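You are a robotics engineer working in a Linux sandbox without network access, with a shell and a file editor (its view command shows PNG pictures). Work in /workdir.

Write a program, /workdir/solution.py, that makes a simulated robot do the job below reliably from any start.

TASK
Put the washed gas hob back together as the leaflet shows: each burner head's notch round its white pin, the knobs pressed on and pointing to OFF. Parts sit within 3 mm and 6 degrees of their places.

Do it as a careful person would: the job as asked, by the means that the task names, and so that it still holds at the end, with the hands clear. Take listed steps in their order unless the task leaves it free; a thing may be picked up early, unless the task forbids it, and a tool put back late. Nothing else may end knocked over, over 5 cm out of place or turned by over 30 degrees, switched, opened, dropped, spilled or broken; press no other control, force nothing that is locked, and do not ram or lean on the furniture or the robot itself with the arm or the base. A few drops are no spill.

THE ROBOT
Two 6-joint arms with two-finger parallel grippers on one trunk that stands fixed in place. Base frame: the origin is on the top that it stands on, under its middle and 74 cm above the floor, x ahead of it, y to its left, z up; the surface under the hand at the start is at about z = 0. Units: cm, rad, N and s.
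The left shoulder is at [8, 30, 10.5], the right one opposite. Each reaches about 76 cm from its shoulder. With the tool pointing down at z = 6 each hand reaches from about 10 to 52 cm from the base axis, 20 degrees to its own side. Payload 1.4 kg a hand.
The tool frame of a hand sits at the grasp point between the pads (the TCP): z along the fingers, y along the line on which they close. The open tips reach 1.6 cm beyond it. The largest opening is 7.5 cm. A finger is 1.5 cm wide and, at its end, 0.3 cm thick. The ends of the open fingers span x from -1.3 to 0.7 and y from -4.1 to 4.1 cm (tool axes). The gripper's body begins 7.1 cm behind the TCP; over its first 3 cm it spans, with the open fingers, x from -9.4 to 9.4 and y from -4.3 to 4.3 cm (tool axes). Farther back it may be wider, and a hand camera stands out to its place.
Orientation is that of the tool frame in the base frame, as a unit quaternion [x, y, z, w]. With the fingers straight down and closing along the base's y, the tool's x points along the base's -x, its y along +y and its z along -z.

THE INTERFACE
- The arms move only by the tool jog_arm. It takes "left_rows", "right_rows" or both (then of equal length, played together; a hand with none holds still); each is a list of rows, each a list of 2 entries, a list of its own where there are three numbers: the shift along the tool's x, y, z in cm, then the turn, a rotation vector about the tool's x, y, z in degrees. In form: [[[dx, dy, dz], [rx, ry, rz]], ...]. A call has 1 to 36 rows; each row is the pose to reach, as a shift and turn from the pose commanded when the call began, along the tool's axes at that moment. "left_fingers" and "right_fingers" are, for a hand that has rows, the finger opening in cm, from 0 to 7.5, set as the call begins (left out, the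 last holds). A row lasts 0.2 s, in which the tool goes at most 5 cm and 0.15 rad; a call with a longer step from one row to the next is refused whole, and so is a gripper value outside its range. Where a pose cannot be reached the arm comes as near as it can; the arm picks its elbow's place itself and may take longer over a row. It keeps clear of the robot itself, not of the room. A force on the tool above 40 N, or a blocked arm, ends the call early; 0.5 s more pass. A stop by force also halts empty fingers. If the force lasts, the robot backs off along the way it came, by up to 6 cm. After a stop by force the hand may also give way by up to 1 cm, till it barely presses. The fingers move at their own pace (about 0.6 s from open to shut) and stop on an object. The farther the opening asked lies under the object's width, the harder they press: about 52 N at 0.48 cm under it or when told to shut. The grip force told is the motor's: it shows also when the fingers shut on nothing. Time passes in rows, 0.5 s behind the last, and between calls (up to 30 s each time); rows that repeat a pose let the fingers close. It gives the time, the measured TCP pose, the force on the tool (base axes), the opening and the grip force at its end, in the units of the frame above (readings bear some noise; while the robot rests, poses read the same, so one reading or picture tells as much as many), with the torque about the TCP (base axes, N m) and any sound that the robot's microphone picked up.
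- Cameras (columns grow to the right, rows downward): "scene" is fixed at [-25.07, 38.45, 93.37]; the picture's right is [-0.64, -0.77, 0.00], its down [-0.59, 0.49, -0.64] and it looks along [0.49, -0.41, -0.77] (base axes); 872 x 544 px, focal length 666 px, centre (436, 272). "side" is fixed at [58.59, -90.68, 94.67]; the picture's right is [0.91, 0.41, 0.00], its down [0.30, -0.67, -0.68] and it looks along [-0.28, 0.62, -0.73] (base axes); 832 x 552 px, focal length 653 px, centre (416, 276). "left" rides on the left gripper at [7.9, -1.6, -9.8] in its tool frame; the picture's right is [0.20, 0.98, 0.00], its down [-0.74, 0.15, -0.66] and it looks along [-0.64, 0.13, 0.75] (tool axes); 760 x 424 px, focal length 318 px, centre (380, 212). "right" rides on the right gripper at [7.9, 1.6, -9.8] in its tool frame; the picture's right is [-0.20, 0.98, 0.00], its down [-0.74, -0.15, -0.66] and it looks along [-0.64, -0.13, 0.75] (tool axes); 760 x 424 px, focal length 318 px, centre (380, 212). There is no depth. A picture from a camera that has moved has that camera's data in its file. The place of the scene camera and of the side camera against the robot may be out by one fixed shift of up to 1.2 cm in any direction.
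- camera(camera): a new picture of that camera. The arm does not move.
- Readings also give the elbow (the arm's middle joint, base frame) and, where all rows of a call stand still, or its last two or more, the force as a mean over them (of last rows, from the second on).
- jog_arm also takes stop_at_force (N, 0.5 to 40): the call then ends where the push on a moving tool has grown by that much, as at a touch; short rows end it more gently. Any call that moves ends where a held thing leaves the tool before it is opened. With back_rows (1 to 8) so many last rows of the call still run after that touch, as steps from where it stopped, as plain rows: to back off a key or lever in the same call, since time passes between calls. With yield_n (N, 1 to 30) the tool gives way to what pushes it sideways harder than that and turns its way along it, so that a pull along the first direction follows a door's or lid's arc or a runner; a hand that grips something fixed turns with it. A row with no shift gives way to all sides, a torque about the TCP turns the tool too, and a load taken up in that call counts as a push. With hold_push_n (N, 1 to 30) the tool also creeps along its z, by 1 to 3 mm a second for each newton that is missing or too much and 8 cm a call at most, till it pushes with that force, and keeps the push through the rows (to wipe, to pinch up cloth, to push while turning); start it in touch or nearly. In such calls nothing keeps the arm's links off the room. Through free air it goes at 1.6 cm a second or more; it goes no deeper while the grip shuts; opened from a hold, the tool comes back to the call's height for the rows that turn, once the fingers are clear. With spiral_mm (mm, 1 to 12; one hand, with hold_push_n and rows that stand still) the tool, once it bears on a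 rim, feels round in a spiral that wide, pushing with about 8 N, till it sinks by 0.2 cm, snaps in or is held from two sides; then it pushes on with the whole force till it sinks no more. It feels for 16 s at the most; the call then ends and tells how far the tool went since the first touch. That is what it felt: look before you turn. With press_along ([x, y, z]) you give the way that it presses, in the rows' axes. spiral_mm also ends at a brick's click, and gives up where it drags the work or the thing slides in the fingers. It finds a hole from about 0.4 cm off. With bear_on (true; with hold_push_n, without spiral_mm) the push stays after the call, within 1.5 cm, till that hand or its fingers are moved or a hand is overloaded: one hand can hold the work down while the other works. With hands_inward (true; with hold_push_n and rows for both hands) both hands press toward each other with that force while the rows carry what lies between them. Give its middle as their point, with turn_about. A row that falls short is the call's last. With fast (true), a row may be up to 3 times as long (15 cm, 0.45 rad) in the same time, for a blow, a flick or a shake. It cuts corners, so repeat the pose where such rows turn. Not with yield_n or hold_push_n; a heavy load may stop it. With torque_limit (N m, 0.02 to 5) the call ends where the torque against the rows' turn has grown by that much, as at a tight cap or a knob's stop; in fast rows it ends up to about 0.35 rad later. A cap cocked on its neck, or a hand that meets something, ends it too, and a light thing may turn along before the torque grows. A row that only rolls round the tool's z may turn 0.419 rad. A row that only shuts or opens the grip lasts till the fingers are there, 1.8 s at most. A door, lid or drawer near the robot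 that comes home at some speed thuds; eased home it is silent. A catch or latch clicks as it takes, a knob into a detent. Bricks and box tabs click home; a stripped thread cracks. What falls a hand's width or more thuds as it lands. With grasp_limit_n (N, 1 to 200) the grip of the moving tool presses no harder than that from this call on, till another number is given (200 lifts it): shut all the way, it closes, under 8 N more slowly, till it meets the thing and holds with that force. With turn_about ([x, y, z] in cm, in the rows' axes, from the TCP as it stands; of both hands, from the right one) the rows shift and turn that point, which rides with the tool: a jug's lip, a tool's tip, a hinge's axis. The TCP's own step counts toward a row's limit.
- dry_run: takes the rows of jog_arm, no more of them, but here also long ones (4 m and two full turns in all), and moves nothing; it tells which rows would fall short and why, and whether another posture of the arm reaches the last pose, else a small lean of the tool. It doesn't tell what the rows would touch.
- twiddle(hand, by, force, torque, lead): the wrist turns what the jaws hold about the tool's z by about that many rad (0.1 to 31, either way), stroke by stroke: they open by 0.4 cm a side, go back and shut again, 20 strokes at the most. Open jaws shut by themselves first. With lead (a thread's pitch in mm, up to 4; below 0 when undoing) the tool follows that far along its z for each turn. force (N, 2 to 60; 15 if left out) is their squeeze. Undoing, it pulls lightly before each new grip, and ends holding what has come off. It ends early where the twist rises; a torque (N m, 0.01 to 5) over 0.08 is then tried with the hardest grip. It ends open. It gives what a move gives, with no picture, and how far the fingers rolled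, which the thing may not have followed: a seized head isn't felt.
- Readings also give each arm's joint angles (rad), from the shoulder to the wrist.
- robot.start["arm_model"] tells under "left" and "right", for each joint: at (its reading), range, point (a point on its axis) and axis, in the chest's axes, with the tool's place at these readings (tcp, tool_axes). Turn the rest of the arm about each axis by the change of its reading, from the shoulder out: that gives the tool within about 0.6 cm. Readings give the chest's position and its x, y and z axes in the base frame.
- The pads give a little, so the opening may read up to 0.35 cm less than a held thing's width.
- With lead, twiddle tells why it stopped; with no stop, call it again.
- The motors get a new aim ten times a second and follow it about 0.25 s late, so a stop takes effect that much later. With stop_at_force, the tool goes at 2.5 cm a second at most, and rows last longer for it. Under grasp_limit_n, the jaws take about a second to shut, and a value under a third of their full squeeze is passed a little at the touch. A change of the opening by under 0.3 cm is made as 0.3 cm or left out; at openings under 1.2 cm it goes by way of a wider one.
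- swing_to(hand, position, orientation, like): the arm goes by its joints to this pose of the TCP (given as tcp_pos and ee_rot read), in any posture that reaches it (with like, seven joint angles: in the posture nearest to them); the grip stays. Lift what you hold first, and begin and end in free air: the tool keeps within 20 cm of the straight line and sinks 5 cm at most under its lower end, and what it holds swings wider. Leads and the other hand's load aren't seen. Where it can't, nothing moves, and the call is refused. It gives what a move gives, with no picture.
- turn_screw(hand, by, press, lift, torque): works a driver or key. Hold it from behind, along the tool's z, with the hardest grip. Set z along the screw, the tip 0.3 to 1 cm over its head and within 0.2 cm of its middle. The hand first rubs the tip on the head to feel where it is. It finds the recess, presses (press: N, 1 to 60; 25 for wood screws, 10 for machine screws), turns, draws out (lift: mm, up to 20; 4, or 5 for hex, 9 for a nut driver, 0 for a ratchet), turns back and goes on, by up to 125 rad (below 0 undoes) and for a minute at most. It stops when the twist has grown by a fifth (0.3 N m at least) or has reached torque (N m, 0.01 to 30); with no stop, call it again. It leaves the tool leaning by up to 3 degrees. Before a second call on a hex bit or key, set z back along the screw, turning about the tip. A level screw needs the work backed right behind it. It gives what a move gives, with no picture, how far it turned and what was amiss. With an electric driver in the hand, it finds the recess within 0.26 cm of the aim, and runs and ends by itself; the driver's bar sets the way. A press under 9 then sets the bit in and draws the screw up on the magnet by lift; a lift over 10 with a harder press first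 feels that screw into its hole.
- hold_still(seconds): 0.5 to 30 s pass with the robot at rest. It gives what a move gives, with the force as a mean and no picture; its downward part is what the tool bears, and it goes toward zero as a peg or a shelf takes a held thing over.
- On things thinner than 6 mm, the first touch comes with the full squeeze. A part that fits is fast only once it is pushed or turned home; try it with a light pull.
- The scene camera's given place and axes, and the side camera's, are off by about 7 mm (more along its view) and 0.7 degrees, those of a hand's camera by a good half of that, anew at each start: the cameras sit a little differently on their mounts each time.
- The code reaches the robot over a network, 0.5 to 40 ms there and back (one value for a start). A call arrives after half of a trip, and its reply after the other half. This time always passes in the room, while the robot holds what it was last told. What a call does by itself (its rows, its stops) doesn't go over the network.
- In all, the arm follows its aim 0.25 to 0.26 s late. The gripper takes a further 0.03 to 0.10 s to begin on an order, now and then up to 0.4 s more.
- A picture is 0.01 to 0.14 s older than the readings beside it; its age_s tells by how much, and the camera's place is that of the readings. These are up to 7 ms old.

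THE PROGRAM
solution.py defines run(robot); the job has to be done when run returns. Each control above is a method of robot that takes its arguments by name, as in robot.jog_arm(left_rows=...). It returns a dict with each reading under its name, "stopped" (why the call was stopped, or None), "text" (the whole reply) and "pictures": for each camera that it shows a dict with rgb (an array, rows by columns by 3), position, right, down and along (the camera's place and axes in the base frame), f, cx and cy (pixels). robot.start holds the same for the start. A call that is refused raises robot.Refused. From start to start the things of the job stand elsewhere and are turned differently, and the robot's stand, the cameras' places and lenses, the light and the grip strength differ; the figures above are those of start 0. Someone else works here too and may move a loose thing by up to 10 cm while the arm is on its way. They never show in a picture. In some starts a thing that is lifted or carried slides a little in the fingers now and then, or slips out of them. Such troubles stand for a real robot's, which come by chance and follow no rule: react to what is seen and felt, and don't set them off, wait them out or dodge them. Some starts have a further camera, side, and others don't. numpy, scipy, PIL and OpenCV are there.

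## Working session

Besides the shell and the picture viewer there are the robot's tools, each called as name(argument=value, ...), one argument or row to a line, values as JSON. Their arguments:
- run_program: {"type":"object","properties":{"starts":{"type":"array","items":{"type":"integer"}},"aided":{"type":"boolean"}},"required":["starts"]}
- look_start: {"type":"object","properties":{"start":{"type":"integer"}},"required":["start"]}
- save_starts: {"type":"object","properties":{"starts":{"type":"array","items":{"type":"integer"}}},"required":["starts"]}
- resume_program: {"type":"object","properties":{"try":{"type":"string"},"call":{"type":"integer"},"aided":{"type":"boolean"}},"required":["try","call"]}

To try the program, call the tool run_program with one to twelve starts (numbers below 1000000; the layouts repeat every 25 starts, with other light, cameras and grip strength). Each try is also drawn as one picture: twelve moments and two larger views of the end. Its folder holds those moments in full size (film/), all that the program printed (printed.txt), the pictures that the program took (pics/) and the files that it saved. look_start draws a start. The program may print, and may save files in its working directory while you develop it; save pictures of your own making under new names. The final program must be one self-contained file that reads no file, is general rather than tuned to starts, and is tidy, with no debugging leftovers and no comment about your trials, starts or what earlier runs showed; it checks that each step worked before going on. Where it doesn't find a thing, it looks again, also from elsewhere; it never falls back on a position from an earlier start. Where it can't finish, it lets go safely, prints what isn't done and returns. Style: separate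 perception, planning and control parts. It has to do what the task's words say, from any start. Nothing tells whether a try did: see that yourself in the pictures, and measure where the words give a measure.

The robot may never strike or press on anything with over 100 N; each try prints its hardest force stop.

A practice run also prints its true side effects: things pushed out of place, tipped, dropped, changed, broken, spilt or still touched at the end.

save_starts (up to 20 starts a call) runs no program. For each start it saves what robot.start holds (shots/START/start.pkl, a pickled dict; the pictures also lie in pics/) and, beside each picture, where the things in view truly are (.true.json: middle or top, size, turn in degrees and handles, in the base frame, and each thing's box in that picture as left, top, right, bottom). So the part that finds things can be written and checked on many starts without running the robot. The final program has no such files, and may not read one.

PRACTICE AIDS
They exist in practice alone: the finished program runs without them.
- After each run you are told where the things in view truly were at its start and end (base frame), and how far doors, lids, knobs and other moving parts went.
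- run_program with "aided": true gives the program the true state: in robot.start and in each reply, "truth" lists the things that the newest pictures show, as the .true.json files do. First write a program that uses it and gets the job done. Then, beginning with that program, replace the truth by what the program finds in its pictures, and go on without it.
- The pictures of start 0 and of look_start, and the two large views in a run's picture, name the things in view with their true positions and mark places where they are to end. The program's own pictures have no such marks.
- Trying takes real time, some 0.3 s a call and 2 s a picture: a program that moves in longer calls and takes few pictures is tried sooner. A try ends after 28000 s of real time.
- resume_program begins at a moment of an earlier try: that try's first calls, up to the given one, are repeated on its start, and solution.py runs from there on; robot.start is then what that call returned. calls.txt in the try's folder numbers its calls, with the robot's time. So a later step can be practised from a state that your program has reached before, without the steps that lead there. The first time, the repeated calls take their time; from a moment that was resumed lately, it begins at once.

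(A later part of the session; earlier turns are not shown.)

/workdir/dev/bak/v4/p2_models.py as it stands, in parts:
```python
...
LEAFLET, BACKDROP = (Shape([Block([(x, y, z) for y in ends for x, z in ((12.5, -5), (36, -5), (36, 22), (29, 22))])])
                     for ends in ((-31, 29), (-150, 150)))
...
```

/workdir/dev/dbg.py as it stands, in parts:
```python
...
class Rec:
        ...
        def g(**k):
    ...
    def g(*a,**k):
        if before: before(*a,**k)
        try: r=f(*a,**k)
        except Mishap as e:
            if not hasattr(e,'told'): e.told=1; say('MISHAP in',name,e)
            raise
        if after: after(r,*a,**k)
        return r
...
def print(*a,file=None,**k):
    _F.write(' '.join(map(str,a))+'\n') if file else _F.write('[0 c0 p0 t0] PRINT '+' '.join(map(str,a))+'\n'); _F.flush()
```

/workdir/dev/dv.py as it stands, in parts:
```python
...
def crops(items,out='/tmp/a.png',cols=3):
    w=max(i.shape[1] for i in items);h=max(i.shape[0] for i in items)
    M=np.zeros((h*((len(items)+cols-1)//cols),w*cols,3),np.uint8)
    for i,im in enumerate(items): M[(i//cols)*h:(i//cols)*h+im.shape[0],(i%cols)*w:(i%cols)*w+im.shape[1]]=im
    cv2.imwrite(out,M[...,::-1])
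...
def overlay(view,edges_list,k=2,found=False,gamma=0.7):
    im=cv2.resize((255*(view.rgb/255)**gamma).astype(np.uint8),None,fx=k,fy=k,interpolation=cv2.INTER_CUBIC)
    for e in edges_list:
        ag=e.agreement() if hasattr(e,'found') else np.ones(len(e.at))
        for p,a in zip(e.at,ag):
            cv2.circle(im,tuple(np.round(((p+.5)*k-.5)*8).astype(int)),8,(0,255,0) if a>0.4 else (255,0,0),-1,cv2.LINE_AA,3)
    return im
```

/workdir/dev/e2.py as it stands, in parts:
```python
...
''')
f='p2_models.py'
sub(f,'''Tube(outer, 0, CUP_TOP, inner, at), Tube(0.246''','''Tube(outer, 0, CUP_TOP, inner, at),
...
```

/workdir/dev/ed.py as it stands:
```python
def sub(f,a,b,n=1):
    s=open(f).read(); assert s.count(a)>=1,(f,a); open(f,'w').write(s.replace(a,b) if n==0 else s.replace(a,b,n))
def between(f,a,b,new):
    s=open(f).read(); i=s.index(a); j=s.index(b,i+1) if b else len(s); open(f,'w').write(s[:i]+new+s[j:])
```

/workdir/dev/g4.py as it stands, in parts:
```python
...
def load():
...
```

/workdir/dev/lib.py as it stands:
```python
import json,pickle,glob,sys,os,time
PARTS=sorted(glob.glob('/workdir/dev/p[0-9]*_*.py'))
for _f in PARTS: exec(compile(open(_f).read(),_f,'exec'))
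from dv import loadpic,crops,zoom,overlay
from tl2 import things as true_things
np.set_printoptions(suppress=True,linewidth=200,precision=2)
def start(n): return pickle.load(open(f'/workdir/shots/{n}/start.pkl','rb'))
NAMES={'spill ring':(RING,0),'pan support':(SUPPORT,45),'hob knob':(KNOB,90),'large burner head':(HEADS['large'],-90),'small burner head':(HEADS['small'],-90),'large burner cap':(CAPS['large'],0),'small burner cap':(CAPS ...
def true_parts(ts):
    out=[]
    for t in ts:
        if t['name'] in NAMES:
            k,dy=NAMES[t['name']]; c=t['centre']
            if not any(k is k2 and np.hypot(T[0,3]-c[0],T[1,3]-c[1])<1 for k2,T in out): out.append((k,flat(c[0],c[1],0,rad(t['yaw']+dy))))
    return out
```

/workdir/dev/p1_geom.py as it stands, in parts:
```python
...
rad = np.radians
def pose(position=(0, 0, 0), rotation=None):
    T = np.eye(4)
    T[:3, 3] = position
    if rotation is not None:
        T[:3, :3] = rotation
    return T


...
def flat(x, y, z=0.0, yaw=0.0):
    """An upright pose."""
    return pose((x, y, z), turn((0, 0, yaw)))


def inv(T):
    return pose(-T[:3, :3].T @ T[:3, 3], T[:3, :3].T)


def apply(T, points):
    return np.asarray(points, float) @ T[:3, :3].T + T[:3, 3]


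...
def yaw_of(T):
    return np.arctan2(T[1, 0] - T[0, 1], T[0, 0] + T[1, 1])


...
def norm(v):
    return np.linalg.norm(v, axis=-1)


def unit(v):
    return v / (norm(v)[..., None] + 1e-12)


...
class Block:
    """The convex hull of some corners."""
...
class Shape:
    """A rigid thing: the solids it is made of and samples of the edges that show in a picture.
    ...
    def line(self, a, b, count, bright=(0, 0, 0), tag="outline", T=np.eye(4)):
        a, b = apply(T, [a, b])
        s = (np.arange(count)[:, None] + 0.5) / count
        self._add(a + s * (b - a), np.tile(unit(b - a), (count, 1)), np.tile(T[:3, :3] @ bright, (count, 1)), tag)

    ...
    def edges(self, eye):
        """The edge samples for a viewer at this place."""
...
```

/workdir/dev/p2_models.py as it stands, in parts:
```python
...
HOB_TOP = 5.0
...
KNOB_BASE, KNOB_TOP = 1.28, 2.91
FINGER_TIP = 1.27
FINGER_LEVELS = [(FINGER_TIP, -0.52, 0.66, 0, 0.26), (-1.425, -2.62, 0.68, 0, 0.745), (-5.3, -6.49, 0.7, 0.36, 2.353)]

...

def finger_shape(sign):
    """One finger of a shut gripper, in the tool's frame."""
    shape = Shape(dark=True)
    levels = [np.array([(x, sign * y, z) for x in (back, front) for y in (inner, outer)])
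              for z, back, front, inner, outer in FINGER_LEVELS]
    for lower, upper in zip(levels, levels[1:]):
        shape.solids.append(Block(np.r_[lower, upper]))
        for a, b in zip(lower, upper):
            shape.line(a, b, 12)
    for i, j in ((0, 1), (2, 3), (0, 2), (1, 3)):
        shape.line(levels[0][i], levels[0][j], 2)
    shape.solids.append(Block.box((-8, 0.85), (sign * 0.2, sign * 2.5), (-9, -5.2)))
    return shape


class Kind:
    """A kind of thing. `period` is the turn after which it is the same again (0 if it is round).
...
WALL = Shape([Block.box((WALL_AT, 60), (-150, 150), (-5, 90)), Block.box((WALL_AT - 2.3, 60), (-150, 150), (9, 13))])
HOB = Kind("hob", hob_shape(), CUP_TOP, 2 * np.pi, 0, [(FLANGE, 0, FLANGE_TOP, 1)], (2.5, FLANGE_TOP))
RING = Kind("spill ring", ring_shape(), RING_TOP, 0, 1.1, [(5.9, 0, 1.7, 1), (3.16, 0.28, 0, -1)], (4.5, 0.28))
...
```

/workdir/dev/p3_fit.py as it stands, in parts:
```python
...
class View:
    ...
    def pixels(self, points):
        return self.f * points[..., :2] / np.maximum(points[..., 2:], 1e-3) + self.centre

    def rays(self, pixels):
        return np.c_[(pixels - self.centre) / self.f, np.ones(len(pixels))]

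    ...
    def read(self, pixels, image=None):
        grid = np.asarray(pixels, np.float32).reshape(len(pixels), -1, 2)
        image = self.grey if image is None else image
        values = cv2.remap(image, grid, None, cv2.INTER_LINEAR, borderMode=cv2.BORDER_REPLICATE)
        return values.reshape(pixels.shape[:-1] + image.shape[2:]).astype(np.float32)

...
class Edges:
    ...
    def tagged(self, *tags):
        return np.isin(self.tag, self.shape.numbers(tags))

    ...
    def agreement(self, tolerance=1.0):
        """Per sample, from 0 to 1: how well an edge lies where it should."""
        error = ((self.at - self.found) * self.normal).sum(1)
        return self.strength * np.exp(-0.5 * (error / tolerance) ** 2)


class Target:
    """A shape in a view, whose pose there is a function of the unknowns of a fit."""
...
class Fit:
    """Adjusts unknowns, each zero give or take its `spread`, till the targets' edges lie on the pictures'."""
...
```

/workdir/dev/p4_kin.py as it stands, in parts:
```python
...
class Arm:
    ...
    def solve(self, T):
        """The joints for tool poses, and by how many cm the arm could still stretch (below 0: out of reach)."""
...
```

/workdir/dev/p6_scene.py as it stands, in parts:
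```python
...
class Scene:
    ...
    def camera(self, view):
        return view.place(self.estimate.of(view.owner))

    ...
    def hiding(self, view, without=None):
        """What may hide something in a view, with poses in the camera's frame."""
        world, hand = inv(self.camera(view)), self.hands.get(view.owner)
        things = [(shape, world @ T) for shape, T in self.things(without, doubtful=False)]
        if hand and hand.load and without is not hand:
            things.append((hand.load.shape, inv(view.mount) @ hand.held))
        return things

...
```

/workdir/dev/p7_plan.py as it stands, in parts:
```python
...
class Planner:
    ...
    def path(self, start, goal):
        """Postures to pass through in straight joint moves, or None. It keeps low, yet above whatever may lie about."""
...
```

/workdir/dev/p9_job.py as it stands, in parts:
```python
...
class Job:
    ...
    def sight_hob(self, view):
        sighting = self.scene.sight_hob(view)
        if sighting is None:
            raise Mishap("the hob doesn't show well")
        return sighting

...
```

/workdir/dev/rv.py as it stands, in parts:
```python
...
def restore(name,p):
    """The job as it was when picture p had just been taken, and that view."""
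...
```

View /tmp/a.png

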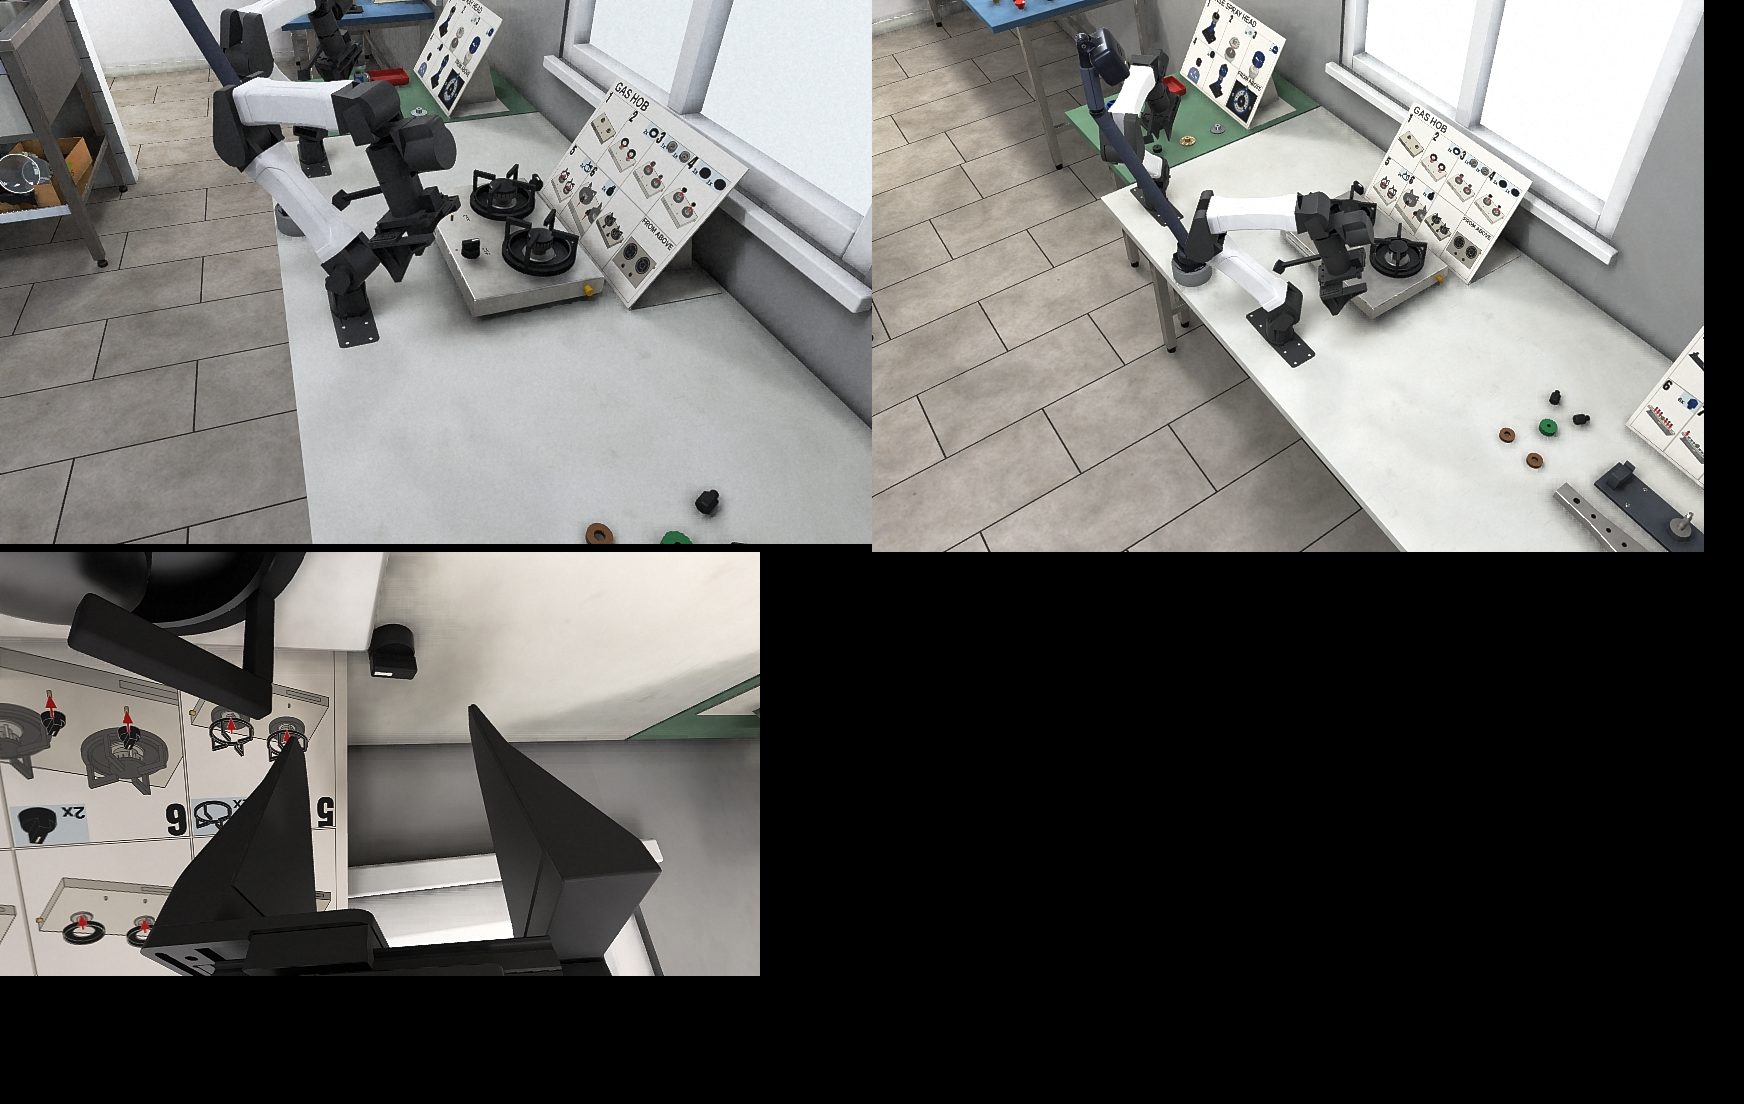

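```bash
cd /workdir/dev; cat > s59.py <<'EOF'
from lib import *
H=pickle.load(open('hobs.pkl','rb')); L={}
for f in sorted(glob.glob('/workdir/shots/*/pics/*.true.json')):
    n=int(f.split('/')[3]); d=json.load(open(f)); d=d if isinstance(d,list) else d.get('things',d)
    for t in d:
        if t['name']=='hob leaflet': L[n%25]=t
for n,t in sorted(L.items()):
    P=H[n][0]; print(n,apply(inv(P),t['centre']),'yaw %.1f'%(t['yaw']+90-np.degrees(yaw_of(P))),t['size'],t.get('tilt'),end=' | ' if n%2==0 else '\n')
print(t); pickle.dump(L,open('leaf.pkl','wb')); print(sorted(int(x) for x in os.listdir('/workdir/shots')))
EOF
./py s59.py; sed -n 81,150p p5_map.py; sed -n 160,222p p3_fit.py
```

```text
0 [25.53 -2.95  8.15] yaw -2.1 [42.0, 19.3, 26.5] 0 | 3 [25.22 -4.19  8.23] yaw 0.8 [42.0, 19.3, 26.5] 0
4 [24.85  4.98  8.23] yaw -1.1 [42.0, 19.3, 26.5] 0 | 7 [25.09 -2.33  8.25] yaw 3.9 [42.0, 19.3, 26.5] 0
9 [23.48 -3.64  8.31] yaw -2.0 [42.0, 19.3, 26.5] 0
11 [26.   -1.45  8.22] yaw 0.9 [42.0, 19.3, 26.5] 0
14 [25.18  0.1   8.28] yaw 2.0 [42.0, 19.3, 26.5] 0 | 15 [ 23.09 -10.09   8.31] yaw -1.2 [42.0, 19.3, 26.5] 0
16 [25.91 -1.42  8.24] yaw -2.2 [42.0, 19.3, 26.5] 0 | 17 [25.01  6.35  8.21] yaw 1.7 [42.0, 19.3, 26.5] 0
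22 [25.32  4.18  8.26] yaw 1.0 [42.0, 19.3, 26.5] 0 | 23 [25.42  0.45  8.26] yaw 3.0 [42.0, 19.3, 26.5] 0
{'name': 'hob leaflet', 'centre': [58.7, -25.6, 13.3], 'size': [42.0, 19.3, 26.5], 'yaw': -87.0, 'tilt': 0, 'foot_top_z': [0.0, 26.5], 'box': [194, 117, 405, 307]}
[0, 1, 2, 3, 4, 5, 6, 7, 8, 9, 10, 11, 12, 13, 14, 15, 16, 17, 18, 19, 20, 21, 22, 23, 24]
class Sighting:
    """A thing fitted to a view, within what the estimate allows.

    `riders` are shapes fixed to the thing, each with its pose on it; they are fitted along with it.
    Shapes `around` it are given likewise, but only hide it.
    `hiding` are shapes that may stand in the way, each with its pose in the camera's frame.
    The fit sets out from the pose `start` if there is one; if not, the thing is searched for.
    """

    GOOD = 0.74

    def __init__(self, view, thing, riders=(), around=(), hiding=(), tags=None, start=None):
        self.view, self.thing, estimate = view, thing, thing.estimate
        camera, own = estimate.index(view.owner), estimate.index(thing)
        self.index = np.r_[camera, own]
        mean = np.r_[estimate.mean[self.index], np.zeros(6)]

        def seen(v):
            return inv(view.place(v[:len(camera)]) @ from_twist(v[-6:])) @ thing.place(v[len(camera):-6])

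        expected = seen(mean)
        slopes = np.array([twist(inv(expected) @ seen(mean + h)) for h in 1e-5 * np.eye(len(mean))]).T / 1e-5
        prior = block_diag(estimate.covariance[np.ix_(self.index, self.index)], np.diag(view.wobble ** 2))
        self.slopes, self.root = slopes[:, :-6], np.linalg.cholesky(slopes @ prior @ slopes.T)
        self.doubt = np.linalg.norm(self.root[:3], 2)
        self.at = lambda x: expected @ from_twist(self.root @ x)
        group = [(thing.shape, np.eye(4))] + list(riders)
        self.targets = [self._target(member, group + list(around), list(hiding), tags) for member in group]
        if start is None:
            self.fit = self._search()
        else:
            start = inv(view.place(mean[:len(camera)])) @ start
            self.fit = Fit(self.targets, np.ones(6), np.linalg.solve(self.root, twist(inv(expected) @ start)))
        self.seen, self.score, self.shown = self.at(self.fit.x), self.fit.score, self.fit.shown
        self.surprise = norm(self.fit.x)

    def _target(self, member, group, hiding, tags):
        def others(x):
            return [(other[0], self.at(x) @ other[1]) for other in group if other is not member] + hiding

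        return Target(self.view, member[0], lambda x: self.at(x) @ member[1], others, tags)

    def _search(self):
        """Fits from the expected pose and then from others, each first shifted about in the picture."""
        draws, fits = np.random.default_rng(0).normal(0, 1.3, (12, 6)), []
        for start in np.r_[np.zeros((1, 6)), draws]:
            edges = [target.edges(start) for target in self.targets]
            if sum(len(e.at) for e in edges) < 8:
                return Fit(self.targets, np.ones(6), start, reaches=(2,)) if not fits else max(fits, key=Fit.merit)
            at = [np.concatenate([e.project(target.seen(start + h)) for target, e in zip(self.targets, edges)])
                  for h in np.r_[np.zeros((1, 6)), 0.01 * np.eye(6)]]
            moves = (np.array(at[1:]) - at[0]) / 0.01
            shifts = moves.mean(1)
            warp = np.sqrt(np.square(moves - shifts[:, None]).sum((0, 2)).mean())
            shift = best_shift(edges, max(3 * np.linalg.norm(shifts, 2), 4) + norm(start @ shifts))[0]
            start = start + shifts @ np.linalg.solve(shifts.T @ shifts + np.eye(2), shift)
            fits.append(Fit(self.targets, np.ones(6), start, (9, 6, 4, 3, 2, 2) if warp > 3 else (5, 3, 2, 2)))
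            if fits[-1].score > self.GOOD or len(fits) > 2 + 2 * warp:
                break
        return max(fits, key=Fit.merit)

    def agreement(self, *tags):
        """How well the thing's edges of these tags are borne out."""
        edges = self.fit.edges[0]
        chosen = edges.tagged(*tags)
        return edges.agreement()[chosen].sum() / (chosen.sum() + 1)

    def outdoes(self, other):
        """Whether it is clearly the better fit, in the share and in the number of edge samples that are borne out."""
        own, others = (each.fit.edges[0].agreement().sum() for each in (self, other))
        return self.strength * np.exp(-0.5 * (error / tolerance) ** 2)


class Target:
    """A shape in a view, whose pose there is a function of the unknowns of a fit."""

    def __init__(self, view, shape, seen, others=None, tags=None):
        self.view, self.shape, self.seen, self.tags = view, shape, seen, tags
        self.others = others or (lambda x: ())

    def edges(self, x):
        return Edges(self.view, self.shape, self.seen(x), self.others(x), self.tags)


class Fit:
    """Adjusts unknowns, each zero give or take its `spread`, till the targets' edges lie on the pictures'."""

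    NOISE = 0.7

    def __init__(self, targets, spread, start=None, reaches=(6, 4, 3, 2, 2)):
        prior = np.diag(1 / np.asarray(spread, float) ** 2)
        x = np.zeros(len(prior)) if start is None else np.array(start, float)
        info = prior
        for reach in reaches:
            edges = [target.edges(x).measure(reach) for target in targets]
            for scale in (reach / 2, reach / 3, reach / 4):
                info, pull = prior.copy(), prior @ x
                for target, e in zip(targets, edges):
                    error = e.misfit(target.seen(x))
                    slopes = np.array([e.misfit(target.seen(x + h)) - error for h in 1e-4 * np.eye(len(x))]) / 1e-4
                    weight = e.strength / (1 + (error / scale) ** 2) ** 2 / max(self.NOISE, reach / 3) ** 2
                    info += (slopes * weight) @ slopes.T
                    pull += (slopes * weight) @ error
                x = x - np.linalg.solve(info, pull)
        self.x, self.covariance = x, np.linalg.inv(info)
        self.edges = [target.edges(x).measure(2) for target in targets]
        agreement = np.concatenate([e.agreement() for e in self.edges])
        self.count = len(agreement)
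        self.shown = self.count / max(1, sum(e.total for e in self.edges))
        faint = np.concatenate([e.shape.dark & (e.sign == 0) for e in self.edges])
        self.score = agreement.sum() / (np.where(faint, agreement, 1).sum() + 3)

    def merit(self):
        return self.score - 0.002 * self.x @ self.x


def best_shift(edges, reach):
    """The shift in the picture, of up to `reach` pixels, that lays the most samples on edges like theirs.

    Gives the shift and the share of the samples that it lays well.
    """
    view, reach = edges[0].view, min(int(reach), View.BORDER)
    at, normal, sign = (np.concatenate([getattr(e, name) for e in edges]) for name in ("at", "normal", "sign"))
    heading = np.arctan2(normal[:, 1], normal[:, 0]) + np.pi * (sign < 0)
    sectors = np.round(heading / (np.pi / 8)).astype(int) % np.where(sign == 0, 8, 16) + 16 * (sign == 0)
    v, u = np.mgrid[-reach:reach + 1, -reach:reach + 1]
    total = np.zeros(u.shape, np.float32)
    for sector, (left, top) in zip(sectors, np.round(at).astype(int) + View.BORDER - reach):
        total += view.layer(sector)[top:top + len(u), left:left + len(u)]
    best = (total * (1 - 0.15 * (u * u + v * v) / reach ** 2)).argmax()
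    return np.array([u.flat[best], v.flat[best]], float), total.flat[best] / 255 / (len(at) + 3)
```

```bash
cd /workdir/dev; cat > e5.py <<'EOF'
from ed import *
f='p2_models.py'
sub(f,'''def finger_shape(sign):''','''def leaflet_shape():
    """The outline of the leaflet's slanting board. Its frame lies on the table, under its middle."""
    shape, (x, y, z) = Shape(), LEAFLET_TOP
    shape.solids.append(Block([(s * x, side * y, (s + 1) * z / 2 - k) for s in (1, -1) for side in (1, -1) for k in (0, 1)]))
    shape.line((x, -y, z), (x, y, z), 30)
    for s in (1, -1):
        shape.line((-x, s * y, 0), (x, s * y, z), 30, (0, -s, 0), "left" if s > 0 else "right")
    return shape


def slope(ys, foot=12.5, top=29.0):
    """The room that a leaflet on its stand takes up, with some to spare."""
    return Block([(x, y, z) for y in ys for x, z in ((foot, -5), (top + 7, -5), (top + 7, 22), (top, 22))])


def finger_shape(sign):''')
sub(f,'''FINGER_TIP = 1.27
''','''LEAFLET_TOP = (9.3, 21.0, 26.4)
FINGER_TIP = 1.27
''')
sub(f,'''HOB = Kind("hob"''','''LEAFLET = leaflet_shape()
HOB = Kind("hob"''')
EOF
python3 e5.py; cat > s60.py <<'EOF'
from rv import *
import re
H=pickle.load(open('hobs.pkl','rb')); L=pickle.load(open('leaf.pkl','rb'))
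def fit(sc,view):
    hob=inv(sc.camera(view))@sc.hob.pose; hiding=sc.hiding(view)
    t=Target(view,LEAFLET,lambda x:hob@flat(25+x[0],x[1],-HOB_TOP+x[3],x[2]),lambda x:hiding)
    return sorted((Fit([t],(2,10,rad(3),0.3),(x,y,0,0),(9,6,4,3,2,2)) for x in (-1.5,0.5) for y in range(-12,13,2)),key=lambda f:-f.score)
ims=[]
for d in sorted(glob.glob('/workdir/runs/'+sys.argv[1]+'_*')):
    name=os.path.basename(d); n=int(name.split('start')[1])%25
    ps=[int(m[1]) for l in open(d+'/trace.txt') if (m:=re.match(r'\[\d+ c\d+ p(\d+).*?\] comb (scene|side)',l))][:2]
    for p in ps:
        j,v=restore(name,p); sc=j.scene; sc.sight_hob(v); t0=time.time(); fs=fit(sc,v); f=fs[0]; e=f.edges[0]
        other=next((g for g in fs if abs(g.x[1]-f.x[1])>1.2),None)
        tr=n in L and np.r_[apply(inv(H[n][0]),L[n]['centre'])[:2]-(25,0),L[n]['yaw']+90-np.degrees(yaw_of(H[n][0]))]
        x=np.r_[f.x[:2],np.degrees(f.x[2])]
        print(name,v.owner[:2],'%.2f/%.2f n%d'%(f.score,other.score if other else 0,f.count),[int(e.agreement()[e.tagged(t)].sum()) for t in ('left','right','outline')],x,'%.1f'%f.x[3],'err',x-tr if n in L else '')
        if len(ims)<4: ims.append(overlay(v,f.edges,1,gamma=1))
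crops(ims,cols=2)
EOF
./py s60.py 029
```

```text
029_start52 sc 0.60/0.52 n84 [17, 9, 25] [-0.71  0.92  0.22] 0.0 err 
029_start52 si 0.58/0.47 n90 [11, 12, 29] [-1.26  1.62  0.14] 0.1 err 
029_start53 sc 0.58/0.56 n89 [11, 11, 29] [-1.74 -3.93 -0.02] 0.1 err [-1.96  0.26 -0.87]
029_start53 si 0.72/0.58 n86 [19, 18, 26] [ 0.97 -5.14  0.12] -0.4 err [ 0.74 -0.95 -0.73]
029_start55 sc 0.63/0.51 n90 [12, 16, 29] [ 0.03 -7.98 -0.11] 0.2 err 
029_start55 si 0.61/0.48 n90 [26, 16, 14] [-0.53 -9.64 -3.03] -0.2 err 
029_start56 sc 0.56/0.48 n79 [10, 10, 25] [0.42 5.13 0.22] 0.1 err 
029_start56 si 0.69/0.66 n83 [16, 14, 28] [-1.66  6.12 -0.2 ] -0.0 err 
029_start58 sc 0.60/0.57 n90 [14, 11, 29] [ 0.13 -2.4   0.17] -0.1 err 
029_start58 si 0.68/0.54 n89 [13, 19, 29] [-0.53 -1.19  0.16] -0.0 err 
029_start62 sc 0.58/0.45 n88 [26, 15, 10] [ 0.8   3.66 -4.85] 0.1 err 
029_start62 si 0.59/0.53 n90 [11, 13, 29] [-0.54  3.7  -0.1 ] -0.0 err 
029_start63 sc 0.64/0.63 n87 [12, 15, 29] [-2.94 -7.68  2.09] -0.1 err 
029_start63 si 0.69/0.51 n90 [22, 12, 29] [-0.58 -7.15  0.05] -0.0 err 
029_start82 sc 0.51/0.47 n90 [7, 10, 29] [-1.03 -2.25 -0.1 ] -0.0 err [-1.12  0.08 -3.98]
029_start82 si 0.70/0.51 n41 [8, 22, 0] [ 1.88 -2.72  1.78] -0.0 err [ 1.79 -0.39 -2.1 ]
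```

View /tmp/a.png

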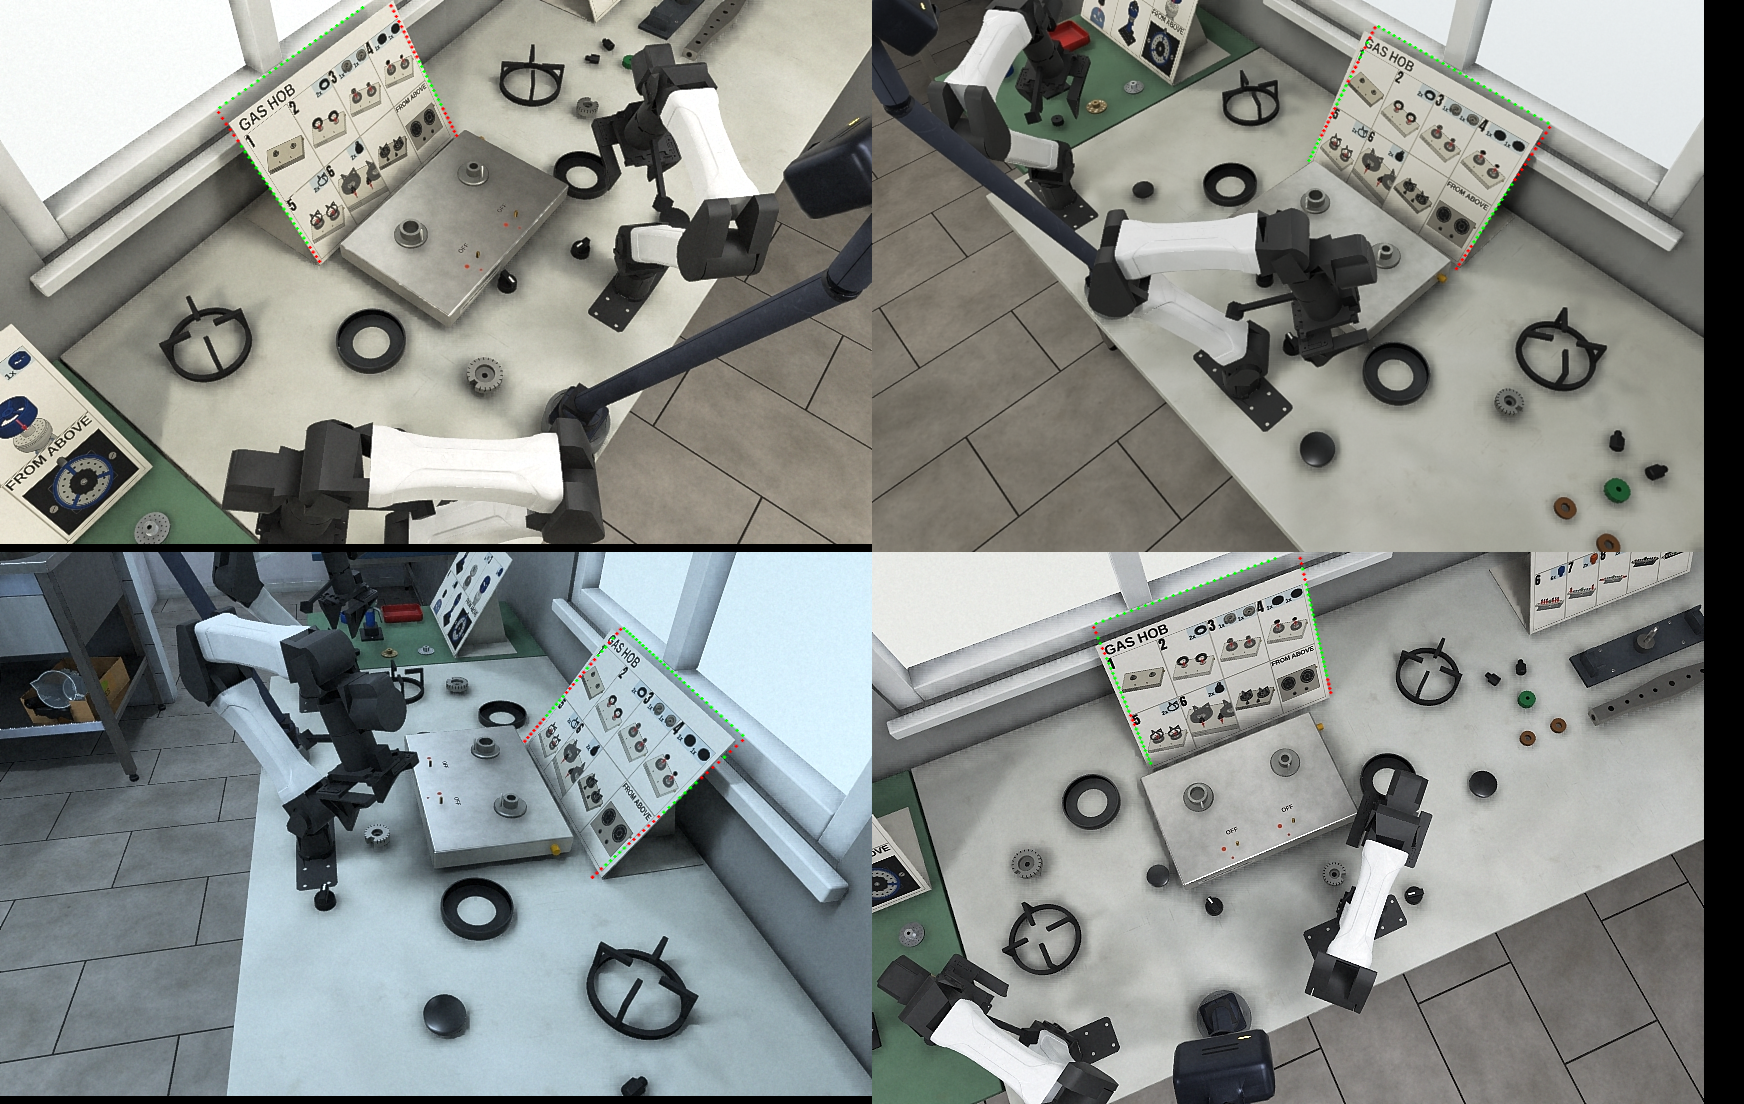

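```bash
cd /workdir/dev; cat > s61.py <<'EOF'
from rv import *
import re
H=pickle.load(open('hobs.pkl','rb')); L=pickle.load(open('leaf.pkl','rb'))
name='029_start53'; T=flat(*(apply(inv(H[3][0]),L[3]['centre'])[:2]),-5,rad(0.8)); rays={}
for p,pts in ((5,dict(tl=(612,80),tr=(738,193),br=(603,327))),(6,dict(tl=(229,90),tr=(432,18),br=(459,146)))):
    j,v=restore(name,p); sc=j.scene; sc.sight_hob(v); C=inv(sc.hob.pose@T)@sc.camera(v); print(v.owner)
    for k,px in pts.items(): rays.setdefault(k,[]).append((C[:3,3],unit(C[:3,:3]@v.rays(np.array([px],float))[0])))
for k,r in rays.items():
    A=[np.eye(3)-np.outer(d,d) for o,d in r]; X=np.linalg.solve(sum(A),sum(a@o for a,(o,d) in zip(A,r))); print(k,X,[norm(a@(X-o)) for a,(o,d) in zip(A,r)])
# rectified pictures of the board
ims=[]
for name,p in (('029_start53',6),('029_start53',5)):
    j,v=restore(name,p); sc=j.scene; sc.sight_hob(v); S=inv(sc.camera(v))@sc.hob.pose@T
    s,y=np.mgrid[34:-2:-0.05,23:-23:-0.05]; a=rad(float(sys.argv[1])); P=np.stack([-9.4+s*np.cos(a),y,s*np.sin(a)],-1)
    ims.append(v.read(v.pixels(apply(S,P)),v.rgb).astype(np.uint8))
crops(ims,cols=2)
EOF
./py s61.py 56
```

```text
Traceback (most recent call last):
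  File "/workdir/dev/s61.py", line 6, in <module>
    j,v=restore(name,p); sc=j.scene; sc.sight_hob(v); C=inv(sc.hob.pose@T)@sc.camera(v); print(v.owner)
        ~~~~~~~^^^^^^^^
  File "/workdir/dev/rv.py", line 30, in restore
    sc.hob,sc.loose=things[0],things[1:]; sc.estimate.mean=S['mean'].copy(); sc.estimate.covariance=S['cov'].copy()
                    ~~~~~~^^^
IndexError: list index out of range
```

View /tmp/a.png

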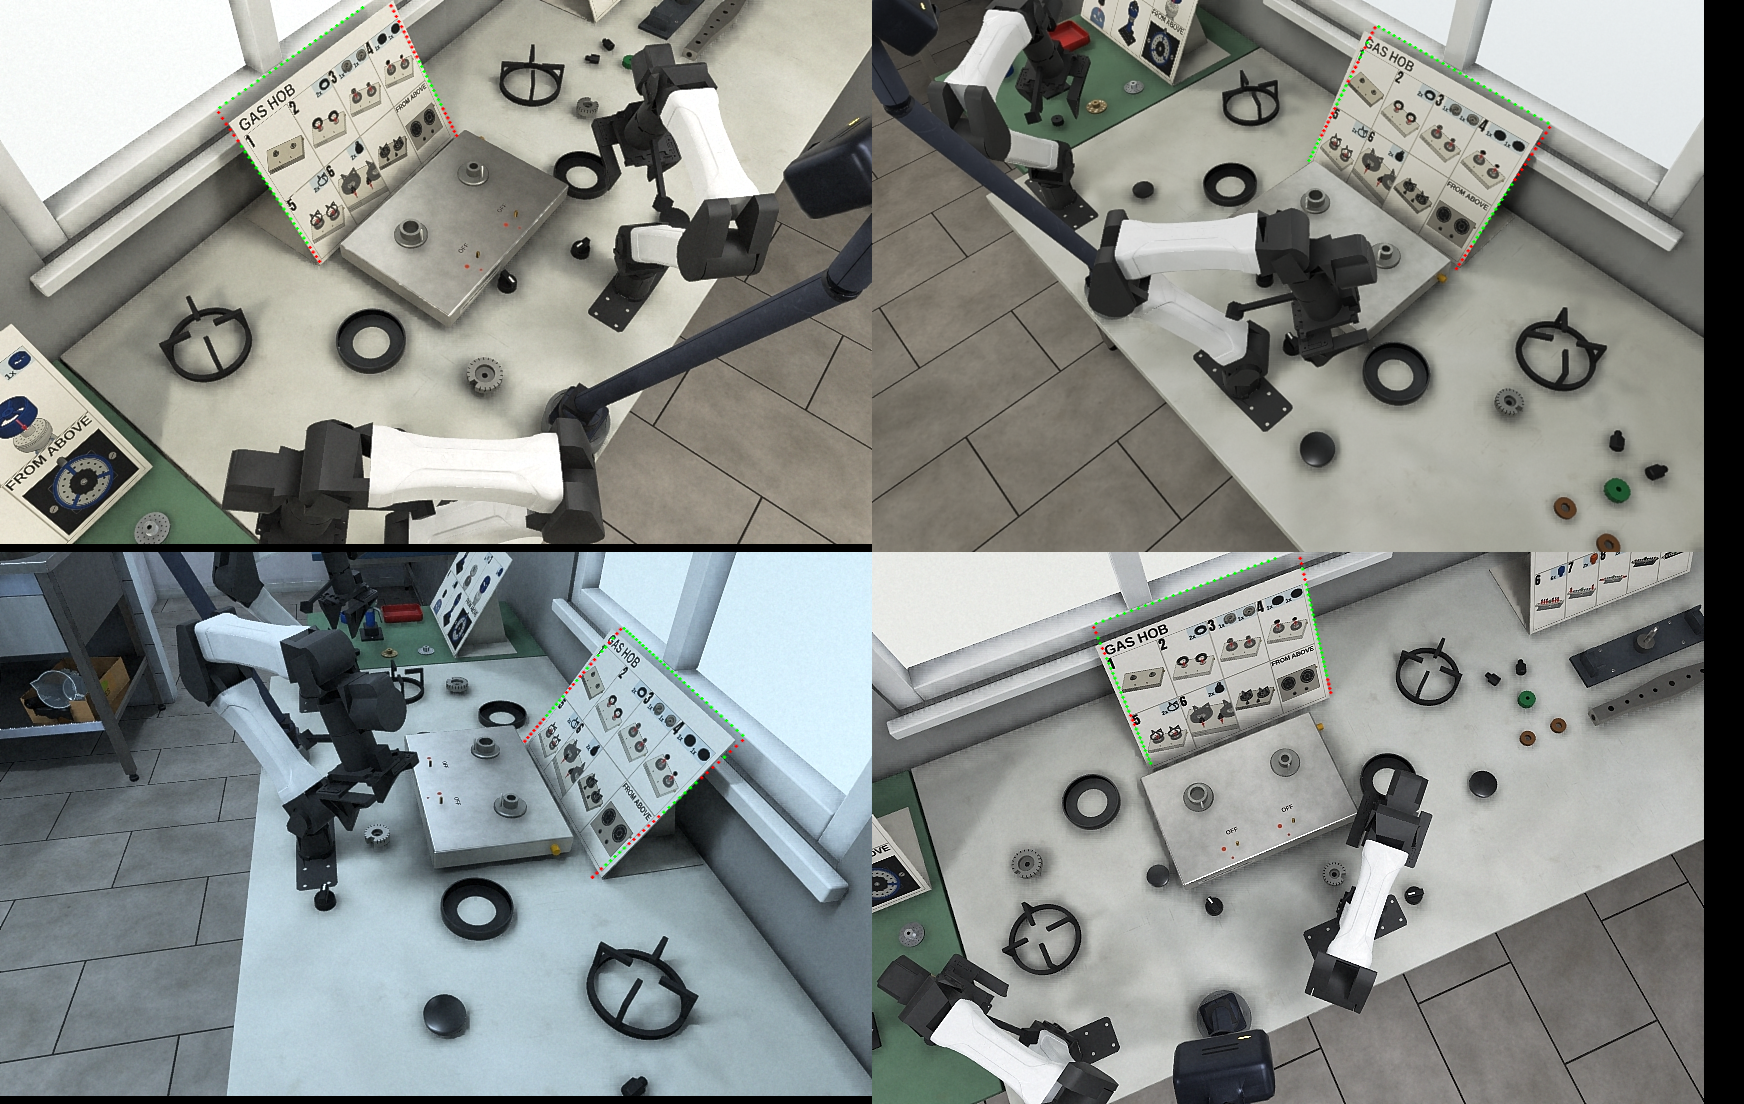

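```bash
cd /workdir/dev; sed -i 's/((5,dict(tl=(612/((6,dict(tl=(612/; s/,(6,dict(tl=(229/,(7,dict(tl=(229/; s/(('"'"'029_start53'"'"',6),('"'"'029_start53'"'"',5))/(("029_start53",7),("029_start53",6))/' s61.py; ./py s61.py 55 && python3 -c "
import cv2; a=cv2.imread('/tmp/a.png'); print(a.shape)"
```

```text
scene
side
tl [ 5.3  19.78 26.35] [np.float64(0.4036840745758296), np.float64(0.40368407457583394)]
tr [  5.58 -21.44  25.64] [np.float64(0.25843051579767656), np.float64(0.2584305157976782)]
br [ -9.77 -21.36   0.35] [np.float64(0.2231624279426645), np.float64(0.22316242794265906)]
(720, 1840, 3)
```

```bash
cd /workdir/dev; cat > e6.py <<'EOF'
from ed import *
f='p2_models.py'
between(f,'def leaflet_shape():','def slope(','''def leaflet_shape():
    """The outline of the leaflet's slanting board. Its frame lies on the table, in the middle of the board's foot."""
    x, y, z = 15.2, 21.0, 26.3
    shape = Shape([Block([(*corner[:2], corner[2] - k) for s in (y, -y) for corner in ((0, s, 0), (x, s, z)) for k in (0, 1)])])
    shape.line((x, -y, z), (x, y, z), 24)
    for s, tag in ((1, "left"), (-1, "right")):
        shape.line((0, s * y, 0), (x, s * y, z), 30, (0, -s, 0), tag)
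    return shape


''')
sub(f,'LEAFLET_TOP = (9.3, 21.0, 26.4)\n','')
sub('s60.py','flat(25+x[0]','flat(15.35+x[0]')
sub('s60.py','(x,y,0,0),(9,6,4,3,2,2)) for x in (-1.5,0.5) for y in range(-12,13,2))','(x,y,rad(a),0),(9,6,4,3,2,2)) for x in (-1.5,0.5) for a in (-2,2) for y in range(-12,13,2))')
EOF
python3 e6.py; time ./py s60.py '02[69]'
```

```text
026_start38 sc 0.87/0.73 n83 [26, 28, 20] [ 1.4  -7.24  0.97] 0.2 err 
026_start38 si 0.93/0.53 n80 [28, 26, 21] [ 0.42 -6.82  1.81] 0.4 err 
026_start39 sc 0.89/0.58 n83 [28, 27, 19] [-0.11 -0.3   2.24] 0.2 err [-0.29 -0.4   0.24]
026_start39 si 0.87/0.52 n77 [23, 27, 18] [ 1.24 -0.84  0.93] 0.0 err [ 1.06 -0.94 -1.08]
026_start40 sc 0.92/0.73 n82 [26, 27, 23] [-2.05 -9.81 -0.88] 0.3 err [-0.14  0.29  0.34]
026_start40 si 0.90/0.82 n76 [18, 29, 23] [-1.87 -9.78 -0.23] -0.0 err [0.03 0.32 0.99]
026_start46 sc 0.92/0.78 n83 [29, 26, 23] [-0.23  2.45 -0.19] 0.4 err 
026_start46 si 0.90/0.50 n84 [26, 28, 23] [-0.23  2.08 -0.1 ] 0.4 err 
026_start47 sc 0.93/0.70 n83 [29, 26, 23] [-0.    3.86  1.12] 0.2 err [-0.32 -0.32  0.17]
026_start47 si 0.93/0.54 n84 [27, 29, 23] [0.09 3.75 1.58] 0.4 err [-0.23 -0.43  0.63]
026_start48 sc 0.80/0.71 n78 [28, 21, 14] [-0.02 -0.01  2.84] 0.2 err [-0.45 -0.47 -0.19]
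026_start48 si 0.90/0.69 n71 [29, 16, 20] [ 0.28 -0.08  2.93] 0.2 err [-0.14 -0.53 -0.1 ]
026_start60 sc 0.92/0.81 n83 [29, 25, 23] [-0.53  2.24 -1.48] 0.3 err 
026_start60 si 0.88/0.60 n84 [27, 25, 23] [-0.54  2.17 -1.51] 0.3 err 
026_start61 sc 0.90/0.80 n84 [27, 28, 21] [ 1.13 -1.78  0.52] 0.3 err [ 0.14 -0.32 -0.37]
026_start61 si 0.93/0.62 n84 [29, 28, 23] [ 0.76 -1.67  0.76] 0.1 err [-0.23 -0.21 -0.13]
029_start52 sc 0.90/0.73 n82 [29, 24, 22] [-0.56  1.63  1.57] 0.3 err 
029_start52 si 0.93/0.79 n83 [26, 29, 23] [-0.61  1.22  1.68] 0.5 err 
029_start53 sc 0.86/0.50 n84 [23, 29, 22] [-0.05 -4.38  0.89] 0.2 err [-0.27 -0.2   0.04]
029_start53 si 0.92/0.60 n84 [28, 27, 23] [-0.04 -4.31  0.77] 0.5 err [-0.27 -0.13 -0.08]
029_start55 sc 0.88/0.55 n84 [23, 29, 23] [-0.7  -8.91 -0.64] 0.4 err 
029_start55 si 0.95/0.48 n84 [29, 28, 23] [-0.52 -8.64 -0.72] 0.3 err 
029_start56 sc 0.69/0.55 n71 [18, 25, 6] [0.39 6.11 0.11] -0.1 err 
029_start56 si 0.89/0.83 n81 [26, 26, 21] [ 1.75  5.6  -0.4 ] 0.3 err 
029_start58 sc 0.94/0.66 n84 [29, 28, 23] [ 0.77 -1.13 -1.26] 0.4 err 
029_start58 si 0.90/0.77 n84 [26, 29, 22] [ 0.78 -1.51 -1.09] 0.3 err 
029_start62 sc 0.86/0.79 n82 [28, 26, 17] [ 0.19  5.08 -1.94] 0.3 err 
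029_start62 si 0.92/0.70 n83 [27, 27, 23] [ 0.32  5.06 -2.11] 0.2 err 
029_start63 sc 0.89/0.77 n84 [25, 28, 23] [ 0.65 -7.21  2.01] 0.2 err 
029_start63 si 0.95/0.54 n84 [29, 28, 23] [ 0.53 -6.87  1.76] 0.3 err 
029_start82 sc 0.87/0.77 n83 [21, 29, 23] [-0.27 -3.16  3.71] 0.3 err [-0.35 -0.83 -0.17]
029_start82 si 0.90/0.53 n44 [18, 23, 0] [ 2.61 -2.08  3.41] -0.0 err [ 2.52  0.25 -0.46]
real	1m21.290s
user	1m21.152s
sys	0m0.224s
```

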